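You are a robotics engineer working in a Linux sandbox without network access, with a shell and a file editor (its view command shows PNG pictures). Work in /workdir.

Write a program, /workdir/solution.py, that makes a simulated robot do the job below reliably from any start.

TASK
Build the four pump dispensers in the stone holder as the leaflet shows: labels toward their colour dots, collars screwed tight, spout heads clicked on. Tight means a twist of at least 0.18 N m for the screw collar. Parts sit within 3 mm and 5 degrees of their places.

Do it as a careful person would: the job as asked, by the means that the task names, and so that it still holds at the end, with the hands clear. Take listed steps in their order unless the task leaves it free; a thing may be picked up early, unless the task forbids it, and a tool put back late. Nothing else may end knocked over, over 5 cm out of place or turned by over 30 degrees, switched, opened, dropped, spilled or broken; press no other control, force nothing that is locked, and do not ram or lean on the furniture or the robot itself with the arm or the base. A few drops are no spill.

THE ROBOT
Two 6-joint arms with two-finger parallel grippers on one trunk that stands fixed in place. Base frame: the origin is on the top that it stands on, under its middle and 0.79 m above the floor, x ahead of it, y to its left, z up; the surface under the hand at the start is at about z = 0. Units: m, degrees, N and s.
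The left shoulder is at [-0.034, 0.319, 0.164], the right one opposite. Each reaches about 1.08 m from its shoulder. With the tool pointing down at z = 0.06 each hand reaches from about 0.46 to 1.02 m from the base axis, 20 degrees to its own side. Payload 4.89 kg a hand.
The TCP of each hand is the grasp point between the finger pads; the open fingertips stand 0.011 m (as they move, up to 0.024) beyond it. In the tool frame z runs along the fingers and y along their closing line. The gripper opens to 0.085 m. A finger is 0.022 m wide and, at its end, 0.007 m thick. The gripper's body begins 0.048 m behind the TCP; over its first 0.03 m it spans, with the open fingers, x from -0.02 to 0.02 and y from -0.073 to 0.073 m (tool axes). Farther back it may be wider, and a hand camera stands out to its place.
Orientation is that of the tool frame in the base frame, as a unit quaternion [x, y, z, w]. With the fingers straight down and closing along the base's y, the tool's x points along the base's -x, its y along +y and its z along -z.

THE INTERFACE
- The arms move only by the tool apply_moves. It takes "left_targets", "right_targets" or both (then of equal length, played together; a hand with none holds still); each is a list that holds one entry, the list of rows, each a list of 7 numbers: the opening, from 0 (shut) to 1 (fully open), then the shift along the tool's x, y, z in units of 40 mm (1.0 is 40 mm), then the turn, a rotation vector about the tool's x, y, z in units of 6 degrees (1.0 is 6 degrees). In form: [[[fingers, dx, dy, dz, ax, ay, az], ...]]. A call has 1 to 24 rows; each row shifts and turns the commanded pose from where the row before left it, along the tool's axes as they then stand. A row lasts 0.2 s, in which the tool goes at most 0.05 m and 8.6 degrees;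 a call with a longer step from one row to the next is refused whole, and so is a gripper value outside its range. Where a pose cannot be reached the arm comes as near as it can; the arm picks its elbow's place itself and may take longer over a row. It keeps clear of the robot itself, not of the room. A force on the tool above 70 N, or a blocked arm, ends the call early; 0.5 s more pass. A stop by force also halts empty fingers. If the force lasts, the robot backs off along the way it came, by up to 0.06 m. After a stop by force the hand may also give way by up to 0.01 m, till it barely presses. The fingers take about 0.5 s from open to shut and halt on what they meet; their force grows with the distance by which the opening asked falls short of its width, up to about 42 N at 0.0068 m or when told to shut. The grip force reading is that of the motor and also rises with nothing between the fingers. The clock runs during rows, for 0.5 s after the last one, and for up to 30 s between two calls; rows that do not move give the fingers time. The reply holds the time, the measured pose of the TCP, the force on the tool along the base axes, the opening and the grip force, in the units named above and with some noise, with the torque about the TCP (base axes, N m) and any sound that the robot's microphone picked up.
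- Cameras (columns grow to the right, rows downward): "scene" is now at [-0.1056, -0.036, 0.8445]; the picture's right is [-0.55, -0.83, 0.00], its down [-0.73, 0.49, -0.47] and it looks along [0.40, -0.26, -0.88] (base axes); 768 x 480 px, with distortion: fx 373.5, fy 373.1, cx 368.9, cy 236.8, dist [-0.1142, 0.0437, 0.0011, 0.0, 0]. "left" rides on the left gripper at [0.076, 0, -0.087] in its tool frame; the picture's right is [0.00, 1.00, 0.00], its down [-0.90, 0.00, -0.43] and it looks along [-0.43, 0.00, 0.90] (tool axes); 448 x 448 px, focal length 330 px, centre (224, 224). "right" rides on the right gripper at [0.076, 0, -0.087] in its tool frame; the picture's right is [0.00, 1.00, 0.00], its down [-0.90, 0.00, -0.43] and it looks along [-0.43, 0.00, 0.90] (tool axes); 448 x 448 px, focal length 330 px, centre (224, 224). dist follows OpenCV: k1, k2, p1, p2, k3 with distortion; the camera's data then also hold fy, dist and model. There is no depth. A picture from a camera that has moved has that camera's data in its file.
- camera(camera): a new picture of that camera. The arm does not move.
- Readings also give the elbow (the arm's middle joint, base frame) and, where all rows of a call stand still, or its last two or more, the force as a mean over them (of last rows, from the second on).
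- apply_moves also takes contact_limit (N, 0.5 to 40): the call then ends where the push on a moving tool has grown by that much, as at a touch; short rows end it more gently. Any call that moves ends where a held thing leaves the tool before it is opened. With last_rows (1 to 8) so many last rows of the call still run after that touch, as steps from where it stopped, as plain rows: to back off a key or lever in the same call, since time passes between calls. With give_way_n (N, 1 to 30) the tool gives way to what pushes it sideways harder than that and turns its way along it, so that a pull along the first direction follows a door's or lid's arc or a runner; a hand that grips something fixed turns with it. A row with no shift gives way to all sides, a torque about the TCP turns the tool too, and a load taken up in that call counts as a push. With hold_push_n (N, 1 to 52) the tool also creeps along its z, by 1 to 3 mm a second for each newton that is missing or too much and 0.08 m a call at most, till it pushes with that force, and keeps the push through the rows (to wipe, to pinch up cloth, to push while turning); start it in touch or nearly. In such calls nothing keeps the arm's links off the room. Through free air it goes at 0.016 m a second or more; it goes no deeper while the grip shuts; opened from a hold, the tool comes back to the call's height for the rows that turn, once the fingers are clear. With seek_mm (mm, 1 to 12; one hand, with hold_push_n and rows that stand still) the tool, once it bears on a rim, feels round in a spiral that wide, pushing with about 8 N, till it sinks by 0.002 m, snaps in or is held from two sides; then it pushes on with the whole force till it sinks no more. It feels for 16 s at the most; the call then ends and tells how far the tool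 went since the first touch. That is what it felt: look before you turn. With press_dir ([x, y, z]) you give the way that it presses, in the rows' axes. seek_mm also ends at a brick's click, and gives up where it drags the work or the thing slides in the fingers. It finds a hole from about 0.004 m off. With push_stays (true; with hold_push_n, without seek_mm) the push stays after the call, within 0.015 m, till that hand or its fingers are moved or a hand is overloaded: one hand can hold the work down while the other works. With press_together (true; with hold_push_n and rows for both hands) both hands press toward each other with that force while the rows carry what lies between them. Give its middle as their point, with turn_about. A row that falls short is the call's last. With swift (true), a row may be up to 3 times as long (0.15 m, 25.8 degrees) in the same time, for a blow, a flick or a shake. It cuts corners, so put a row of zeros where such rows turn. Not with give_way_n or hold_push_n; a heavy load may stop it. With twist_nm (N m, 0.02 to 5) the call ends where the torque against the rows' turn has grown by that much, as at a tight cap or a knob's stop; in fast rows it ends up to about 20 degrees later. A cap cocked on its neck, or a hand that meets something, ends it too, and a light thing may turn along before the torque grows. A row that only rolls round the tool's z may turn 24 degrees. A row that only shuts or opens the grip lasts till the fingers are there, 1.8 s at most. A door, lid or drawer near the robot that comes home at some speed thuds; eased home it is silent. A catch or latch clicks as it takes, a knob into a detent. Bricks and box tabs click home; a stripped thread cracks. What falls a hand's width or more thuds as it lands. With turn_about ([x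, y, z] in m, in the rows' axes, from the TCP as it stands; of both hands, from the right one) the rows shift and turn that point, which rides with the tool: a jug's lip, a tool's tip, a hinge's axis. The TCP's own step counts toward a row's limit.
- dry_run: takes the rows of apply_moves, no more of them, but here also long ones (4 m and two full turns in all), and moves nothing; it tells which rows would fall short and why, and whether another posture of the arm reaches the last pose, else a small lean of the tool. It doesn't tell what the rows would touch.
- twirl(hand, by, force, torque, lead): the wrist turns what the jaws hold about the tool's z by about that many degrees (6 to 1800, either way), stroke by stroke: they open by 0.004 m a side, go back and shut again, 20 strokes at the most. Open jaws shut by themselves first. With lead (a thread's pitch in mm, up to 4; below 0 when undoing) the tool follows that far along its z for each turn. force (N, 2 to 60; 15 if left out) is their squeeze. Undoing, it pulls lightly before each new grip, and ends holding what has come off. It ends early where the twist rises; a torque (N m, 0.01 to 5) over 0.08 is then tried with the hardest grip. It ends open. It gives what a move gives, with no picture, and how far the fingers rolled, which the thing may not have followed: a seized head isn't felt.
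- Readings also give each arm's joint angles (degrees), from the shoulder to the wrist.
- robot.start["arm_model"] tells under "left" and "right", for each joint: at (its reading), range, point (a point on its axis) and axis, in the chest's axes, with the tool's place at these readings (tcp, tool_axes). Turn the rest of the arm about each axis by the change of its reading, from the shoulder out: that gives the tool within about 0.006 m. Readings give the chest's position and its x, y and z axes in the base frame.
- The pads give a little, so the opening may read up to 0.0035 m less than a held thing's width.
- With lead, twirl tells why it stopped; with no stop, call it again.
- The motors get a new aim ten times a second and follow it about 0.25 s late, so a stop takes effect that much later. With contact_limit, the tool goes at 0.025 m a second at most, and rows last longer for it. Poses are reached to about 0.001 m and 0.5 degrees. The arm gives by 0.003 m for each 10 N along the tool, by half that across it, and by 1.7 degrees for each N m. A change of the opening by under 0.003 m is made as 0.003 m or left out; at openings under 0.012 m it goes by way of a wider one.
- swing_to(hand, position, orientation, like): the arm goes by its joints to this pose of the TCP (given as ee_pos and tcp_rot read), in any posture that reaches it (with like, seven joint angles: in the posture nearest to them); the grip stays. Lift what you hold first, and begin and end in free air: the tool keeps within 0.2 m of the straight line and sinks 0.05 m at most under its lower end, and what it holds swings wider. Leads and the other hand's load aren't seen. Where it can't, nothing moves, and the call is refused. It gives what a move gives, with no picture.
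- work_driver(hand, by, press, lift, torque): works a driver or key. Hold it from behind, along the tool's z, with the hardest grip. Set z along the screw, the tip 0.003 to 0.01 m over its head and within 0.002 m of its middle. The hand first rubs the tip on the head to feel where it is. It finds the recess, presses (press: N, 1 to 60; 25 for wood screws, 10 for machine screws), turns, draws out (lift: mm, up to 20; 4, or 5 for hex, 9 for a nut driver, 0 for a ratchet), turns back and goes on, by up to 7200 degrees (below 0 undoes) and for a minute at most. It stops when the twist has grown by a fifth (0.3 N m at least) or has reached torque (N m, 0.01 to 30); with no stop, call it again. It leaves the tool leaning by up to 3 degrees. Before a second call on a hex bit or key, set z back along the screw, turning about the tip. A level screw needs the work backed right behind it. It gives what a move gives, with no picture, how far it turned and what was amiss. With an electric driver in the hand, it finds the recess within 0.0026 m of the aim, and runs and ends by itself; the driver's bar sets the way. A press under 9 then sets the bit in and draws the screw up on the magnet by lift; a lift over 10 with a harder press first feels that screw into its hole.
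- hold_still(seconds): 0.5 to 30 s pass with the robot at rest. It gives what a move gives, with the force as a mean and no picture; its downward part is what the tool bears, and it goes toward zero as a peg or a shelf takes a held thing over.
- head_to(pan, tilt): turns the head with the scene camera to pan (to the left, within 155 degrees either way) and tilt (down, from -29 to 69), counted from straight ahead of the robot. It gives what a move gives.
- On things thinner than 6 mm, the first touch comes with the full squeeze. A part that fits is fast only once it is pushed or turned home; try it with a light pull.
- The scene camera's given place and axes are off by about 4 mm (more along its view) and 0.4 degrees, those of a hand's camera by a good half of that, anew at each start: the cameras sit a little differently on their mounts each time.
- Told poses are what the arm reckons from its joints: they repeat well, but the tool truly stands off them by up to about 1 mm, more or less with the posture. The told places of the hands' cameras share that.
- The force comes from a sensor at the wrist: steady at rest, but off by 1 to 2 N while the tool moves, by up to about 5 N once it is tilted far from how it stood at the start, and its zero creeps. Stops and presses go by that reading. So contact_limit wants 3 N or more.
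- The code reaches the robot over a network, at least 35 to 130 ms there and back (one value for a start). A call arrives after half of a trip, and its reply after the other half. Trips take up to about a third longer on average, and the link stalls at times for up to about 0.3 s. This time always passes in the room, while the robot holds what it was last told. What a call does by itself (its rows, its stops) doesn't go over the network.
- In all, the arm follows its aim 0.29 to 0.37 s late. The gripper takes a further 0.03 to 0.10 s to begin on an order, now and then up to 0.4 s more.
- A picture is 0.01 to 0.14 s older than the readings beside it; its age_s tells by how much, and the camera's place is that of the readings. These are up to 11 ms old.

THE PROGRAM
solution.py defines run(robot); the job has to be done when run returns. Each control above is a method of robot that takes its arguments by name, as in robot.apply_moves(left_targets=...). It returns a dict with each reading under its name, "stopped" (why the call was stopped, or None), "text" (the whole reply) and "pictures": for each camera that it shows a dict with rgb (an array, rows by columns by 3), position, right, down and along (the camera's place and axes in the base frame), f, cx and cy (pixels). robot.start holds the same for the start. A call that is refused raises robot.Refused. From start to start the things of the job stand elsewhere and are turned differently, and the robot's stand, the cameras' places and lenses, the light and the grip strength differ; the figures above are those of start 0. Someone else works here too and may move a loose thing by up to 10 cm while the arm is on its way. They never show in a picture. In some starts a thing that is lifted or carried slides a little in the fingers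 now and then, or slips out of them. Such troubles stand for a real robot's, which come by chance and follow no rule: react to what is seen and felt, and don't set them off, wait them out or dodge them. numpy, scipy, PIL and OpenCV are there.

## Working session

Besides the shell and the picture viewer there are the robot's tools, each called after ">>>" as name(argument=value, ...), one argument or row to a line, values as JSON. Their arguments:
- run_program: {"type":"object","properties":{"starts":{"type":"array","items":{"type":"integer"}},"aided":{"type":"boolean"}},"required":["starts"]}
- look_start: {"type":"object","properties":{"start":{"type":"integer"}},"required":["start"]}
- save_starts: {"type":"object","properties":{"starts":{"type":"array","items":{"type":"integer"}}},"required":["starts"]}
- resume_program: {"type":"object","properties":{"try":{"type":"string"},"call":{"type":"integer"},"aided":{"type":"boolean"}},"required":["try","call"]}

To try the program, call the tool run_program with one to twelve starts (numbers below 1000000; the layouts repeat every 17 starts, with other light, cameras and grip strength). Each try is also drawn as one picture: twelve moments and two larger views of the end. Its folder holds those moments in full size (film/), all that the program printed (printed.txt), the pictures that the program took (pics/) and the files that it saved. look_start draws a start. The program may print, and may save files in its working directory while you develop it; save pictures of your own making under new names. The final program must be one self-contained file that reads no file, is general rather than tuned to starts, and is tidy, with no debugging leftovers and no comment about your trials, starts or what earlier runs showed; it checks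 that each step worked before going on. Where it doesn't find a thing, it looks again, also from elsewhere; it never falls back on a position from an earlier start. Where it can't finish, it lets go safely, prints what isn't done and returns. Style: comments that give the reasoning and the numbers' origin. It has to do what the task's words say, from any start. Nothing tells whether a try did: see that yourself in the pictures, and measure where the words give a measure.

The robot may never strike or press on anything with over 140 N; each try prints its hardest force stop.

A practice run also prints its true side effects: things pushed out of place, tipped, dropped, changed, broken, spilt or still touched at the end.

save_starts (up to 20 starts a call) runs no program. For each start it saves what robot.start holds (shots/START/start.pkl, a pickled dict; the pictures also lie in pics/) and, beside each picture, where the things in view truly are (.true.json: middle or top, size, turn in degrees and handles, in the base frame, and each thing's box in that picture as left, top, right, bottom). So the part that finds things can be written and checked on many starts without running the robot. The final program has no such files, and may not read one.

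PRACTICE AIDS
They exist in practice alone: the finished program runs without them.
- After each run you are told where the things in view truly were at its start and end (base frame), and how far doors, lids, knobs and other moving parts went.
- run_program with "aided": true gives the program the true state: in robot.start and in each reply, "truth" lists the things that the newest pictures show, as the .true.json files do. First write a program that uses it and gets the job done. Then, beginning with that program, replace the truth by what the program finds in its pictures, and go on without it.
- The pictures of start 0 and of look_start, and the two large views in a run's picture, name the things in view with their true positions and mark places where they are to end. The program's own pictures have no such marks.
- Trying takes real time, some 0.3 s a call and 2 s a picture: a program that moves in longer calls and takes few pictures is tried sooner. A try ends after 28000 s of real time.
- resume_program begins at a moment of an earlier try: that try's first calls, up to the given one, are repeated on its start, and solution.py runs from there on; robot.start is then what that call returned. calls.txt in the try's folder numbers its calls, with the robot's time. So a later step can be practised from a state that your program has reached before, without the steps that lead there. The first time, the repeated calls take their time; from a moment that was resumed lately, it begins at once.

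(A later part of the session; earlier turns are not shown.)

```bash
cd /workdir; ls; wc -l src/*; cat dev/mk.sh; cat src/a_geometry.py src/b_room.py
```

```text
__pycache__
dev
pics
runs
shots
solution.py
src
src_v1
src_v2
src_v3
src_v4
start0
tmp
  156 src/a_geometry.py
  238 src/b_room.py
  203 src/c_things.py
  419 src/d_eyes.py
  360 src/e_job.py
  428 src/f_steps.py
 1804 total
#!/bin/bash
# mk.sh [extra files]: builds solution.py from src plus the given development files
cd /workdir; cat src/[a-f]_*.py "$@" > solution.py; python3 -m py_compile solution.py && echo built
import copy
import functools

import numpy as np
import cv2
from scipy.ndimage import maximum_filter, minimum_filter
from scipy.optimize import linear_sum_assignment
from scipy.spatial.transform import Rotation

UP = np.array([0.0, 0.0, 1.0])


class Trouble(Exception):
    """A step did not work out as it should."""


class Missing(Trouble):
    """A part is no longer where it was thought to be."""

    def __init__(self, thing, text):
        super().__init__(text)
        self.thing = thing


def turn(axis, degrees):
    """Rotation matrices about "x", "y" or "z", one for each of the angles."""
    i, j = {"x": (1, 2), "y": (2, 0), "z": (0, 1)}[axis]
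    angle = np.radians(degrees)
    m = np.zeros(np.shape(angle) + (3, 3))
    m[..., 3 - i - j, 3 - i - j] = 1
    m[..., i, i] = m[..., j, j] = np.cos(angle)
    m[..., j, i] = np.sin(angle)
    m[..., i, j] = -m[..., j, i]
    return m


def wrap(degrees, period=360):
    return (degrees + period / 2) % period - period / 2


def bearing(v):
    return np.degrees(np.arctan2(v[..., 1], v[..., 0]))


def unit(v):
    return v / np.maximum(np.linalg.norm(v, axis=-1, keepdims=True), 1e-12)


def transposed(m):
    return np.swapaxes(m, -1, -2)


def apply(m, v):
    return (m @ np.asarray(v, float)[..., None])[..., 0]


def grid(*axes):
    """All combinations of the given values, as one flat array for each axis."""
    return [a.ravel() for a in np.meshgrid(*axes, indexing="ij")]


# ---------------------------------------------------------------------------------------------
# The arms. Lengths and joint ranges are those of robot.start["arm_model"]. The left arm is the
# mirror image of the right one. Joints: base, shoulder, elbow and three of the wrist (degrees).
# ---------------------------------------------------------------------------------------------
SHOULDER = np.array([0.06, -0.42, 0.164])   # where the right arm's first two axes cross
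UPPER_ARM, FOREARM, WRIST, TOOL = 0.425, 0.392, 0.100, 0.242
UPPER_SIDE, FORE_SIDE, WRIST_SIDE = 0.138, 0.007, 0.134   # offsets from the arm's plane
# The joint ranges, less a few degrees. The elbow and the second wrist joint also stay off their
# straight positions, where small steps of the tool would ask for large ones of the joints.
JOINT_MIN = np.array([-166, -92, 12, -60, 25, -171])
JOINT_MAX = np.array([166, 108, 160, 268, 155, 171])
DOWN = np.diag([-1.0, 1.0, -1.0])
MIRROR = {"right": np.eye(3), "left": np.diag([1.0, -1.0, 1.0])}


def pointing(heading, lean=0.0):
    """The tool pointing down with its camera toward heading; with lean the wrist falls back,
    away from the camera's side. The fingers always close along a level line."""
    return turn("z", heading - 180.0) @ DOWN @ turn("y", lean)


def forward(hand, q):
    """The corners of the arm from the shoulder to the TCP, and the tool's axes."""
    q = np.asarray(q, float)
    side = np.array([0.0, 1.0, 0.0])
    pitch = turn("y", q[..., 1] + q[..., 2] - q[..., 3])
    axes = pitch @ turn("x", 90 - q[..., 4]) @ DOWN @ turn("z", q[..., 5])
    elbow = UPPER_ARM * turn("y", q[..., 1])[..., 2]
    wrist = elbow + FOREARM * turn("y", q[..., 1] + q[..., 2])[..., 2]
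    centre = wrist + WRIST_SIDE * side + WRIST * pitch[..., 0]
    corners = np.stack([0 * elbow, 0 * elbow + UPPER_SIDE * side, elbow + UPPER_SIDE * side,
                        elbow + FORE_SIDE * side, wrist + FORE_SIDE * side,
                        wrist + WRIST_SIDE * side, centre, centre + TOOL * axes[..., 2]], -2)
    base, m = turn("z", q[..., 0]), MIRROR[hand]
    return (corners @ transposed(base) + SHOULDER) @ m, m @ base @ axes @ m


def inverse(hand, p, axes):
    """The elbow-up joint angles for these tool poses; NaN where there are none."""
    m = MIRROR[hand]
    p, axes = np.asarray(p, float) @ m, m @ axes @ m
    centre = p - TOOL * axes[..., 2] - SHOULDER
    with np.errstate(invalid="ignore", divide="ignore"):
        q0 = bearing(centre) - np.degrees(np.arcsin(WRIST_SIDE / np.hypot(centre[..., 0], centre[..., 1])))
        back = turn("z", -q0)
        centre, axes = apply(back, centre), back @ axes
        roll = np.degrees(np.arcsin(axes[..., 1, 2]))
        pitch = np.degrees(np.arctan2(-axes[..., 0, 2], -axes[..., 2, 2]))
        q5 = bearing((transposed(turn("y", pitch) @ turn("x", roll) @ DOWN) @ axes)[..., 0])
        wrist = centre - WRIST * turn("y", pitch)[..., 0]
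        bend = np.arccos((wrist[..., 0] ** 2 + wrist[..., 2] ** 2 - UPPER_ARM ** 2 - FOREARM ** 2)
                         / (2 * UPPER_ARM * FOREARM))
    q1 = np.degrees(np.arctan2(wrist[..., 0], wrist[..., 2])
                    - np.arctan2(FOREARM * np.sin(bend), UPPER_ARM + FOREARM * np.cos(bend)))
    q2 = np.degrees(bend)
    return np.stack([wrap(q0), q1, q2, wrap(q1 + q2 - pitch - 104) + 104, 90 - roll, q5], -1)


def fingertip(width):
    """How far the fingertips stand beyond the TCP: they swing on 60 mm links, from the given
    0.011 m when open to 0.024 m when nearly shut."""
    return np.sqrt(0.060 ** 2 - (width / 2 - 0.005) ** 2) - 0.0358


def hand_balls(width):
    """Balls (x, y, z, radius; tool frame) that cover a hand: the two fingers first."""
    tip, half = fingertip(width), width / 2
    finger = [(x, half + 0.004, tip - 0.004, 0.004) for x in (-0.007, 0, 0.007)]
    finger += [(x, half + 0.006, tip - 0.015, 0.006) for x in (-0.005, 0.005)]
    finger += [(0, half + 0.010, tip - 0.030, 0.011), (0, half + 0.016, tip - 0.048, 0.017)]
    knuckle = [(0, 0.042 + half / 3, -0.066, 0.020), (0, 0.022, -0.070, 0.022)]
    mirrored = lambda balls: balls + [(x, -y, z, r) for x, y, z, r in balls]
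    body = [(0, 0, -0.100, 0.040), (0, 0, -0.135, 0.040), (-0.040, 0, -0.095, 0.026),
            (0.050, 0, -0.110, 0.015), (0.082, 0, -0.100, 0.024)]   # the last: bracket and camera
    return np.array(mirrored(finger) + mirrored(knuckle) + body)


FINGER_BALLS = 14
# Balls along the links: from corner, to corner, radius, places between the two corners.
LINKS = [(0, 1, 0.062, (0.5, 0.96)),                        # shoulder housing
         (1, 2, 0.063, (-0.047,)),                          # its heel, 0.02 m past the axis
         (1, 2, 0.055, np.linspace(0.1, 0.9, 8)),           # upper arm
         (2, 3, 0.064, (0, 0.5, 1)),                        # elbow
         (3, 4, 0.045, np.linspace(0.12, 0.9, 9)),          # forearm
         (4, 5, 0.048, (0, 0.5, 1)), (5, 6, 0.048, (-0.2, 0.5, 1)), (6, 7, 0.045, (-0.1, 0.17, 0.33))]
LINK_OF_BALL = np.array([k for k, link in enumerate(LINKS) for _ in link[3]])
LINK_RADII = np.array([LINKS[k][2] for k in LINK_OF_BALL])
LINK_WEIGHTS = np.array([(1 - t) * np.eye(8)[a] + t * np.eye(8)[b] for a, b, _, ts in LINKS for t in ts])


def robot_balls(hand, q, tool_balls):
    """Centres (for each posture) and radii of the balls that cover an arm and its hand."""
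    corners, axes = forward(hand, q)
    at_tool = corners[..., 7:, :] + tool_balls[:, :3] @ transposed(axes)
    return np.concatenate([LINK_WEIGHTS @ corners, at_tool], -2), np.append(LINK_RADII, tool_balls[:, 3])


# ---------------------------------------------------------------------------------------------
# The room, as far as the arms must keep off it, and paths through it.
# ---------------------------------------------------------------------------------------------
def block(middle, half_x, half_y, top, yaw=0.0, corner=0.0, bottom=-1.0):
    """An upright prism with rounded corners."""
    return (middle[0], middle[1], np.cos(np.radians(yaw)), np.sin(np.radians(yaw)),
            half_x, half_y, corner, bottom, top)


def post(middle, radius, top, bottom=-1.0):
    return block(middle, radius, radius, top, corner=radius, bottom=bottom)


def distances(points, blocks):
    """Signed distance from each point to the nearest of the blocks."""
    if not len(blocks):
        return np.ones(points.shape[:-1])
    x, y, c, s, half_x, half_y, corner, bottom, top = np.array(blocks, np.float32).T[..., None]
    outside = lambda a, b: (np.sqrt(np.maximum(a, 0) ** 2 + np.maximum(b, 0) ** 2)
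                            + np.minimum(np.maximum(a, b), 0))
    nearest = []
    # In batches that fit the processor's cache.
    for px, py, z in np.array_split(points.reshape(-1, 3).T.astype(np.float32, "C"), points.size * len(blocks) // 60000 + 1, 1):
        dx, dy = px - x, py - y
        a, b = abs(c * dx + s * dy) - half_x + corner, abs(c * dy - s * dx) - half_y + corner
        nearest.append(outside(outside(a, b) - corner, np.maximum(bottom - z, z - top)).min(0))
    return np.concatenate(nearest).reshape(points.shape[:-1])


def gaps(centres, radii, other_centres, other_radii):
    """The narrowest gap between two sets of balls."""
    squares = ((centres ** 2).sum(-1)[..., None] + (other_centres ** 2).sum(-1)[..., None, :]
               - 2 * centres @ transposed(other_centres))
    return (np.sqrt(np.maximum(squares, 0)) - radii[:, None] - other_radii).min((-1, -2))


# The far side of the bench holds the leaflet, which leans back from x = 0.47 m, and other
# people's bottles, up to 0.27 m high; the wall comes at 0.69 m. All of it is taken as one stair.
BACKDROP = [block((x + 1, 0), 1, 3, top) for x, top in
            ((0.475, 0.06), (0.505, 0.21), (0.550, 0.285), (0.660, 2.0))]
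RIM = 0.016       # clears the rim of a tray
CLUTTER = 0.055   # trays, the rack, a brush, a pack of wipes: only fingers go lower than this
CEILING = 0.115   # no loose part is higher, wherever somebody may have put it since we looked
# Out of the other arm's way: the left arm over its own side, the right one upright and turned back.
PARKED = {"left": np.array([-8.0, -20, 110, 90, 90, 0]), "right": np.array([160.0, 5, 25, 30, 90, 0])}
OTHER = {"left": "right", "right": "left"}


class Room:
    def __init__(self, scene_camera):
        # The robot refuses to come nearer than about 0.1 m to the axis of a base.
        self.bases = {hand: [post(SHOULDER @ m, 0.100, 0.12), post(SHOULDER @ m, 0.088, 0.245)]
                      for hand, m in MIRROR.items()}
        self.fixed = BACKDROP + [post((0, 0), 0.055, 0.17)]
        for t in np.linspace(0, 1, 6):   # the mast, up to the scene camera
            p = (1 - t) * np.array([-0.02, 0, 0.22]) + t * scene_camera
            self.fixed.append(post(p, 0.05 + 0.02 * t, p[2] + 0.08, p[2] - 0.08))
        self.random = np.random.default_rng(0)

    def leeway(self, hand, q, tool_balls, blocks, other_q, level=CEILING):
        """By how much (m) each posture clears everything, beyond the margins; below 0 it is out.
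        All stays above the level; in close work, under the ceiling, the fingers may go lower."""
        shape, q, close = np.shape(q)[:-1], np.reshape(q, (-1, 6)), level < CEILING
        with np.errstate(invalid="ignore"):
            valid = np.all((q >= JOINT_MIN) & (q <= JOINT_MAX), -1)
        result, q = np.full(len(q), -1.0), q[valid]
        centres, radii = robot_balls(hand, q, tool_balls)
        link = np.append(LINK_OF_BALL, np.full(len(tool_balls), len(LINKS)))
        finger = np.isin(np.arange(len(link)), len(LINK_OF_BALL) + np.arange(FINGER_BALLS))
        shoulder, upper, fore, wrist, tool = link < 2, link < 3, link == 4, link > 4, link == len(LINKS)
        margin = np.where(shoulder, 0.003, np.where(finger, 0.0015, 0.006) if close else 0.012)
        floor = np.where(shoulder | (finger & close), -1, level)
        other = robot_balls(OTHER[hand], other_q, hand_balls(0.085))
        # With the wrist over the base's own offset circle, the base would have to whip round.
        corners = forward(hand, q)[0]
        off_axis = np.linalg.norm((corners[:, 6] - corners[:, 0])[:, :2], axis=-1)
        result[valid] = np.min([
            (distances(centres, blocks) - radii - margin).min(-1),
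            (distances(centres, self.fixed + self.bases[OTHER[hand]]) - radii - 0.003).min(-1),
            (distances(centres[:, wrist], self.bases[hand]) - radii[wrist] - 0.003).min(-1),
            (centres[..., 2] - radii - floor).min(-1),
            gaps(centres, radii, *other) - 0.025,
            gaps(centres[:, wrist], radii[wrist], centres[:, upper], radii[upper]) - 0.022,
            gaps(centres[:, tool], radii[tool], centres[:, fore], radii[fore]) - 0.010,
            off_axis - 0.160], 0)
        return result.reshape(shape)

    def path(self, hand, start, goal, tool_balls, blocks, other_q):
        """Postures from start to goal with clear joint-linear moves between them, or None."""
        leeway = lambda q: self.leeway(hand, q, tool_balls, blocks, other_q)
        # An arm that stands a little too near something may still leave.
        allowed = max(min(leeway(start), 0) - 0.002, -0.05)
        length = lambda a, b: np.abs((b - a) * [0.8, 0.8, 0.5, 0.3, 0.3, 0.1]).sum(-1)

        def clear(a, b):
            way = np.linspace(a, b, int(length(a, b) / 1.2) + 2)   # steps of about 0.02 m
            need = allowed * np.clip(1 - length(start, way) / 15, 0, 1) - 0.002
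            return all((leeway(way[part]) >= need[part]).all() for part in (np.s_[::5], np.s_[:]))

        if clear(start, goal):
            return [start, goal]
        # The shoulder housing turns with the base: what stands in its way bars every path.
        housing = robot_balls(hand, np.linspace(start, goal, 60), tool_balls)[0][:, LINK_OF_BALL.searchsorted(1) - 1]
        if (distances(housing, blocks) < LINK_RADII[0]).any():
            return None
        # Try random stops on the way, the least roundabout first, and stops with the arm drawn in.
        vias = start + self.random.uniform(-0.1, 1.1, (300, 1)) * (goal - start)
        change = self.random.normal(0, 1, (300, 3)) * [12, 25, 35] * self.random.uniform(0.2, 1, (300, 1))
        vias[:, :3] += change
        vias[:, 3] += change[:, 1] + change[:, 2]   # keeps the tool's lean
        vias[:, 5] = start[5] + self.random.uniform(0, 1, 300) * (goal[5] - start[5])
        vias = vias[leeway(vias) > 0.005]
        vias = list(vias[np.argsort(length(start, vias) + length(vias, goal))])
        drawn_in = [np.array([q[0], -24, 54, 30, 90, 0]) for q in (start, goal)]
        from_start, to_goal = [], []
        for batch in (vias[:12], drawn_in, vias[12:60]):
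            pairs = []
            for via in batch:
                first, last = clear(start, via), clear(via, goal)
                if first and last:
                    return [start, via, goal]
                pairs += [(via, b) for b in to_goal if first] + [(a, via) for a in from_start if last]
                from_start += [via] * first
                to_goal += [via] * last
            pairs.sort(key=lambda w: length(start, w[0]) + length(*w) + length(w[1], goal))
            for a, b in pairs[:40]:
                if clear(a, b):
                    return [start, a, b, goal]
        return None


class Arm:
    """One arm: its readings and its simple moves."""
    FULL = 0.085   # the gripper's widest opening

    def __init__(self, robot, hand):
        self.robot, self.hand = robot, hand
        self.opening = self.FULL   # as last asked
        self.load = None           # the thing in the fingers, in the tool's frame
        self.read(robot.start)

    def read(self, reply):
        reading = lambda name: np.array(reply[f"{self.hand}_{name}"], float)
        self.p, self.axes = reading("ee_pos"), Rotation.from_quat(reading("tcp_rot")).as_matrix()
        self.q = np.delete(reading("joint angles"), 2)   # the third of the seven is a dummy
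        self.width, self.force, self.torque = float(reading("gripper_width")), reading("wrist_force"), reading("moment")
        self.reply = reply
        return reply

    def rows(self, points, axes, opening=None):
        """Rows that lead from the measured pose through these poses."""
        points, axes = np.vstack([self.p, points]), np.concatenate([[self.axes], axes])
        back = transposed(axes[:-1])
        shifts = apply(back, np.diff(points, axis=0)) / 0.04
        turns = Rotation.from_matrix(back @ axes[1:]).as_rotvec(degrees=True) / 6
        fingers = np.full(len(shifts), (self.opening if opening is None else opening) / self.FULL)
        return np.column_stack([fingers, shifts, turns]).tolist()

    def still(self, count=1, opening=None):
        return [[(self.opening if opening is None else opening) / self.FULL] + [0.0] * 6] * count

    def play(self, rows, **options):
        self.opening = rows[-1][0] * self.FULL
        return self.read(self.robot.apply_moves(**{f"{self.hand}_targets": [rows]}, **options))

    def grip(self, opening):
        self.play(self.still(1, opening))
        return self.width

    def stopped(self):
        """Whether the last move was cut short; if the load has left the fingers, says so instead."""
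        stop = bool(self.reply["stopped"])
        # Fingers that have begun to close may yet have it by a thinner part; a pump's stem is 8 mm.
        if self.load and self.width < GRIP[self.load.kind][0] - 0.003 and self.grip(0) < 0.004:
            lost, self.load = self.load.carried_by(self.p, self.axes), None
            raise Missing(lost, f"a {lost.kind} slipped out of the fingers")
        return stop

    def rows_to(self, p, axes, step, opening=None):
        swing = Rotation.from_matrix(self.axes.T @ axes).as_rotvec()
        count = int(max(np.linalg.norm(p - self.p) / step, np.degrees(np.linalg.norm(swing)) / 7.5)) + 1
        t = np.arange(1, count + 1)[:, None] / count
        return self.rows(self.p + t * (p - self.p), self.axes @ Rotation.from_rotvec(t * swing).as_matrix(), opening)

    def move(self, rows):
        """Plays rows through free air, where nothing should stop them."""
        self.play(rows)
        if self.stopped():
            raise Trouble(f"the {self.hand} arm was stopped: {self.reply['stopped']}")

    def line(self, p, axes=None, step=0.035, opening=None):
        """Goes straight to a pose; the last row lets the arm, which lags, come to rest."""
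        rows = self.rows_to(p, self.axes if axes is None else axes, step, opening) + self.still(1, opening)
        for i in range(0, len(rows), 24):
            self.move(rows[i:i + 24])

    def feel(self, p, axes, force, opening=None):
        """Goes slowly toward a pose; tells whether it met this force on the way."""
        step = max(0.005, np.linalg.norm(p - self.p) / 22)
        self.play(self.rows_to(p, axes, step, opening) + self.still(1, opening), contact_limit=force)
        return self.stopped()

    def approach(self, p, axes, opening=None):
        """Goes down among things to a pose, ready to stop at a touch, and takes out what error is left."""
        if self.feel(p, axes, 8, opening):
            raise Trouble(f"the {self.hand} hand met something on its way down")
        if np.linalg.norm(self.p - p) > 0.003:
            raise Trouble(f"the {self.hand} arm does not get where it should")
        if np.linalg.norm(self.p - p) > 0.0004:
            self.line(p, axes)

    def seek(self, force):
        """Bearing on a rim, feels round for the hole and pushes down into it."""
        self.play(self.still(2), hold_push_n=force, seek_mm=3, press_dir=(-UP @ self.axes).tolist())
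        self.stopped()

    def follow(self, path, opening=None):
        """Follows joint-linear moves by rows of at most 0.04 m and 7.5 degrees."""
        way = np.concatenate([np.linspace(a, b, 100) for a, b in zip(path, path[1:])])
        corners, axes = forward(self.hand, way)
        shift = np.linalg.norm(np.diff(corners[:, 7], axis=0), axis=-1)
        swing = np.degrees(Rotation.from_matrix(transposed(axes[:-1]) @ axes[1:]).magnitude())
        done = np.append(0, np.cumsum(np.maximum(shift / 0.04, swing / 7.5) + 1e-6))
        marks = np.append(np.linspace(0, done[-1], int(done[-1]) + 2)[1:], done[-1])   # the last twice: to rest
        corners, axes = forward(self.hand, np.column_stack([np.interp(marks, done, q) for q in way.T]))
        for i in range(0, len(marks), 24):
            self.move(self.rows(corners[i:i + 24, 7], axes[i:i + 24], opening))

    def twirl(self, **options):
        self.read(self.robot.twirl(hand=self.hand, **options))
        self.opening = self.width

    def swing(self, q):
        corners, axes = forward(self.hand, q)
        self.read(self.robot.swing_to(hand=self.hand, position=corners[7].tolist(), like=np.insert(q, 2, 0).tolist(),
                                      orientation=Rotation.from_matrix(axes).as_quat().tolist()))
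```

```bash
cd /workdir; cat src/c_things.py
```

```text
# ---------------------------------------------------------------------------------------------
# The parts of the set, as measured in close pictures (m). Each has its origin in the middle of
# its foot, z up, and its front (dots, label, spout) toward its own -y.
# ---------------------------------------------------------------------------------------------
POCKET_X = (-0.102, -0.034, 0.034, 0.102)
POCKET_FLOOR, HOLDER_TOP, DOT_Y = 0.010, 0.032, -0.033
HEIGHT = {"holder": HOLDER_TOP, "bottle": 0.093, "pump": 0.102, "collar": 0.017, "head": 0.020}
# Height of a part's foot over the bottle's foot when it is home.
HOME = {"bottle": 0.0, "pump": 0.023, "collar": 0.081, "head": 0.1125}
STEPS = ("bottle", "pump", "collar", "head")   # the leaflet's order
ROUND = ("pump", "collar")
# Width between the pads, opening to come down with, and the height over the part's foot that the
# pads stay above: a bottle is held by its upper body, a pump by the boss over its flange.
GRIP = {"bottle": (0.044, 0.060, 0.048), "pump": (0.0135, 0.034, 0.0735),
        "collar": (0.030, 0.046, 0.003), "head": (0.020, 0.036, 0.003)}
TRAY = 0.006                                   # height of a tray's floor
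AXIS = (0, 0)


def ring(radius, z, middle=AXIS):
    """A circle on a level face: a hole's rim or a dot."""
    return post(middle, radius, z, z), "t"


# Each shape is a list of blocks, with those of their edges that show in a picture:
# t the top rim, o only so much of it as is outline, b the bottom rim, s the outline of the sides.
SHAPES = {
    "holder": [(block(AXIS, 0.140, 0.043, HOLDER_TOP, 0, 0.005, 0), "t")]
              + [(block((x, 0), 0.0246, 0.0246, HOLDER_TOP, 0, 0.008, HOLDER_TOP), "t") for x in POCKET_X]
              + [ring(0.0058, HOLDER_TOP, (x, DOT_Y)) for x in POCKET_X],
    "bottle": [(block(AXIS, 0.0218, 0.0218, 0.074, 0, 0.0058, 0), "bs"),
               (block(AXIS, 0.0211, 0.0211, 0.076, 0, 0.007, 0.074), "o"),
               (post(AXIS, 0.0111, 0.093, 0.076), "t"), ring(0.0089, 0.093)],
    "pump": [(post(AXIS, 0.0025, 0.036, 0), "bs"), (post(AXIS, 0.005, 0.0455, 0.036), ""),        # tube, cone
             (post(AXIS, 0.0074, 0.0693, 0.0455), "bs"), (post(AXIS, 0.0116, 0.072, 0.0693), "tb"),   # body, flange
             (post(AXIS, 0.0067, 0.0826, 0.072), "os"),                                           # boss
             (post(AXIS, 0.004, 0.100, 0.0826), "s"), (post(AXIS, 0.0033, 0.1017, 0.100), "o")],  # stem
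    "collar": [(post(AXIS, 0.0151, 0.0142, 0), "obs"), (post(AXIS, 0.01425, 0.017, 0.0142), "t"),
               ring(0.0073, 0.017), ring(0.012, 0)],
    "head": [(post(AXIS, 0.0099, 0.019, 0.001), "s"), (post(AXIS, 0.0091, 0.020, 0.019), "t"),
             (post(AXIS, 0.0091, 0.001, 0), "b"), ring(0.0045, 0),
             (block((0, -0.0197), 0.0036, 0.0102, 0.018, 0, 0.001, 0.0135), "obs")],
    # The light grey sides of the two open finger pads, in the tool's frame.
    "pads": [(block((0.011, y), 0.00005, 0.00255, 0.0078, 0, 0, -0.0263), "tbs") for y in (-0.04685, 0.04685)]}
# Balls (x, y, z, radius) that cover a part that is carried or lies on its side.
BALLS = {"bottle": [(x, y, z, 0.019) for x in (-0.008, 0.008) for y in (-0.008, 0.008) for z in (0.019, 0.05)],
         "pump": [(0, 0, z, r) for z, r in ((0.003, 0.003), (0.014, 0.005), (0.028, 0.006), (0.045, 0.009), (0.065, 0.012))],
         "collar": [(0, 0, 0.015, 0.017)],
         "head": [(0, 0, 0.012, 0.012), (0, -0.022, 0.014, 0.009)]}


@functools.lru_cache(None)
def outline(solid):
    """Points around a block, a millimetre apart or 120 in all, the outward directions there, and
    the closed line that they lie on."""
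    x, y, _, _, half_x, half_y, corner, _, _ = solid
    angle = np.radians(np.add.outer([0, 90, 180, 270], np.linspace(0, 90, 10)).ravel())
    centres = np.repeat([[1, 1], [-1, 1], [-1, -1], [1, -1]], 10, 0) * [half_x - corner, half_y - corner]
    loop = centres + corner * np.column_stack([np.cos(angle), np.sin(angle)]) + [x, y]
    loop, angle = np.vstack([loop, loop[:1]]), np.append(angle, 2 * np.pi)
    length = np.append(0, np.cumsum(np.linalg.norm(np.diff(loop, axis=0), axis=1)))
    count = min(int(length[-1] / 0.001) + 1, 120)
    marks = (np.arange(count) + 0.5) * length[-1] / count
    angle, zero = np.interp(marks, length, angle), np.zeros(count)
    return (np.column_stack([np.interp(marks, length, c) for c in loop.T] + [zero]),
            np.column_stack([np.cos(angle), np.sin(angle), zero]), loop)


def pinch_depth(kind):
    """How far beyond the TCP the pads pinch a part: 6 mm from their tips."""
    return fingertip(GRIP[kind][0]) - 0.006


def hand_shape(width):
    """What the hand's camera sees of the fingers, in the tool's frame."""
    tip, half, shape = fingertip(width), width / 2, []
    for side in (-1, 1):
        shape += [(block((0, side * (half + 0.0037)), 0.011, 0.0037, tip - 0.001, 0, 0, tip - 0.0375), ""),
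                  (block((0, side * (half + 0.011)), 0.007, 0.004, tip - 0.009, 0, 0, tip - 0.040), ""),
                  (block((0, side * (half + 0.030)), 0.014, 0.026, tip - 0.039, 0, 0, -0.080), "")]
    return shape + [(block(AXIS, 0.020, 0.040, -0.054, 0, 0, -0.080), "")]


class Thing:
    def __init__(self, kind, p, yaw=0.0, axes=None):
        self.kind, self.p = kind, np.array(p, float)
        self.axes = turn("z", yaw) if axes is None else axes
        self.pocket = None              # of a part that is in the holder, or is to go there
        self.colour = None              # of a bottle
        self.faced = kind != "bottle"   # whether we know which side is its front
        self.shape = SHAPES.get(kind)
        self.fallen = False             # unless it plainly stands on the bench, a tray or the rack
        self.barred = ()                # headings at which the fingers met something beside it
        self.score = 0.0                # the share of its edges that the pictures showed

    @property
    def yaw(self):
        return bearing(self.axes[:, 0])

    @property
    def upright(self):
        return self.axes[2, 2] > 0.97

    @property
    def lying(self):
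        return abs(self.axes[2, 2]) < 0.97

    @property
    def direction(self):
        """Its yaw if it stands; else the bearing of its axis, or of a bottle's most upright side."""
        if self.lying and self.kind == "bottle":
            return bearing(self.axes[:, abs(self.axes[2, :2]).argmin()]) + 90
        return bearing(self.axes[:, 2]) if self.lying else self.yaw

    @property
    def heights(self):
        corners = np.vstack([outline(b)[0] + z * UP for b, _ in SHAPES[self.kind] for z in b[7:]])
        return self.p[2] + corners @ self.axes[2]

    @property
    def floor(self):
        return self.heights.min()

    @property
    def middle(self):
        return self.at(0, 0, HEIGHT.get(self.kind, 0) / 2)

    def at(self, x, y, z):
        return self.p + self.axes @ (x, y, z)

    def moved(self, p, axes):
        """A copy of this thing in another pose."""
        other = copy.copy(self)
        other.p, other.axes = np.array(p, float), axes
        return other

    def turned(self, swing=np.eye(3), shift=0.0):
        """A copy, turned about its middle and shifted."""
        return self.moved(self.middle + shift + swing @ (self.p - self.middle), swing @ self.axes)

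    def levelled(self):
        """A copy, tipped onto the nearest face that it can rest on."""
        up = self.axes[2]
        sides = np.vstack([np.eye(3)[:2], -np.eye(3)[:2]]) if self.kind == "bottle" else [unit(up * [1, 1, 0]), -UP]
        faces = np.vstack([UP, sides])[self.kind == "pump":]
        return self.turned(Rotation.align_vectors(UP, self.axes @ faces[(faces @ up).argmax()])[0].as_matrix())

    def carried_by(self, p, axes):
        """From a tool's frame to the room."""
        return self.moved(p + axes @ self.p, axes @ self.axes)

    def seen_from(self, p, axes):
        """From the room to a tool's frame."""
        return self.moved(axes.T @ (self.p - p), axes.T @ self.axes)

    def depth(self, points):
        """How deep these points lie inside it; below 0 outside."""
        return -distances((points - self.p) @ self.axes, [b for b, _ in self.shape if b[8] > b[7]])

    def overlaps(self, other):
        """Whether the two would stand in one another."""
        return other.depth(np.array([self.middle, self.at(0, 0, 0.85 * HEIGHT[self.kind])])).max() > -0.005

    def blocks(self):
        """The room that it takes."""
        if not self.upright:
            balls = [(self.at(x, y, z), r) for x, y, z, r in BALLS[self.kind]]
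            return [post(p, r, p[2] + r) for p, r in balls]
        return [block(self.at(x, y, 0), half_x, half_y, self.p[2] + top, self.yaw, corner, self.p[2] + bottom)
                for (x, y, _, _, half_x, half_y, corner, bottom, top), _ in self.shape if top > bottom]


def rest_poses(kind, fallen=False):
    """The ways in which a thing stands, or all those in which it may rest after a fall, with its
    middle over the origin. Its floor is put halfway between the bench and a tray."""
    # Tilt, turn about its own axis, height of its middle, and the turn after which it looks the same.
    ways = {"holder": [(0, 0, 0.013, 180)],
            "bottle": [(0, 0, 0.0465, 90), (90, 0, 0.022, 360)],
            "pump": [(0, 0, 0.057, 1), (82.5, 0, 0.009, 360), (104, 0, 0.0165, 360)],   # on its tube or its stem
            "collar": [(0, 0, 0.0085, 1), (180, 0, 0.0085, 1), (90, 0, 0.015, 180)],
            "head": [(0, 0, 0.010, 360), (180, 0, 0.010, 360), (90, 78, 0.010, 360), (90, -78, 0.010, 360)]}[kind]
    poses = []
    for tilt, roll, height, span in ways if fallen else ways[:1]:
        for yaw in np.arange(0, span, 4 if kind == "holder" else 5 if kind == "pump" else 10):
            axes = turn("z", yaw) @ turn("x", tilt) @ turn("z", roll)
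            poses.append(Thing(kind, (height + TRAY / 2) * UP - HEIGHT[kind] / 2 * axes[:, 2], axes=axes))
            poses[-1].fallen = fallen
            if kind == "pump" and tilt == 0:   # the rack hides its tube
                poses[-1].shape = SHAPES[kind][2:]
    return poses


def any_poses(kind):
    """A part turned every way, with its middle at the origin; a long one in finer steps."""
    count, rolls = {"bottle": (160, (0, 30, 60)), "pump": (400, (0,)), "collar": (90, (0,)), "head": (50, range(0, 360, 30))}[kind]
    k, rolls = grid(np.arange(count), rolls)
    tilts = np.degrees(np.arccos(1 - 2 * k / (count - 1)))   # a spiral that covers the sphere evenly
    poses = [Thing(kind, -HEIGHT[kind] / 2 * axes[:, 2], axes=axes) for axes in turn("z", 137.5 * k) @ turn("x", tilts) @ turn("z", rolls)]
    for pose in poses:
        pose.fallen = True
    return [pose for pose in poses if kind != "bottle" or pose.axes[2, 2] > -0.6]
```

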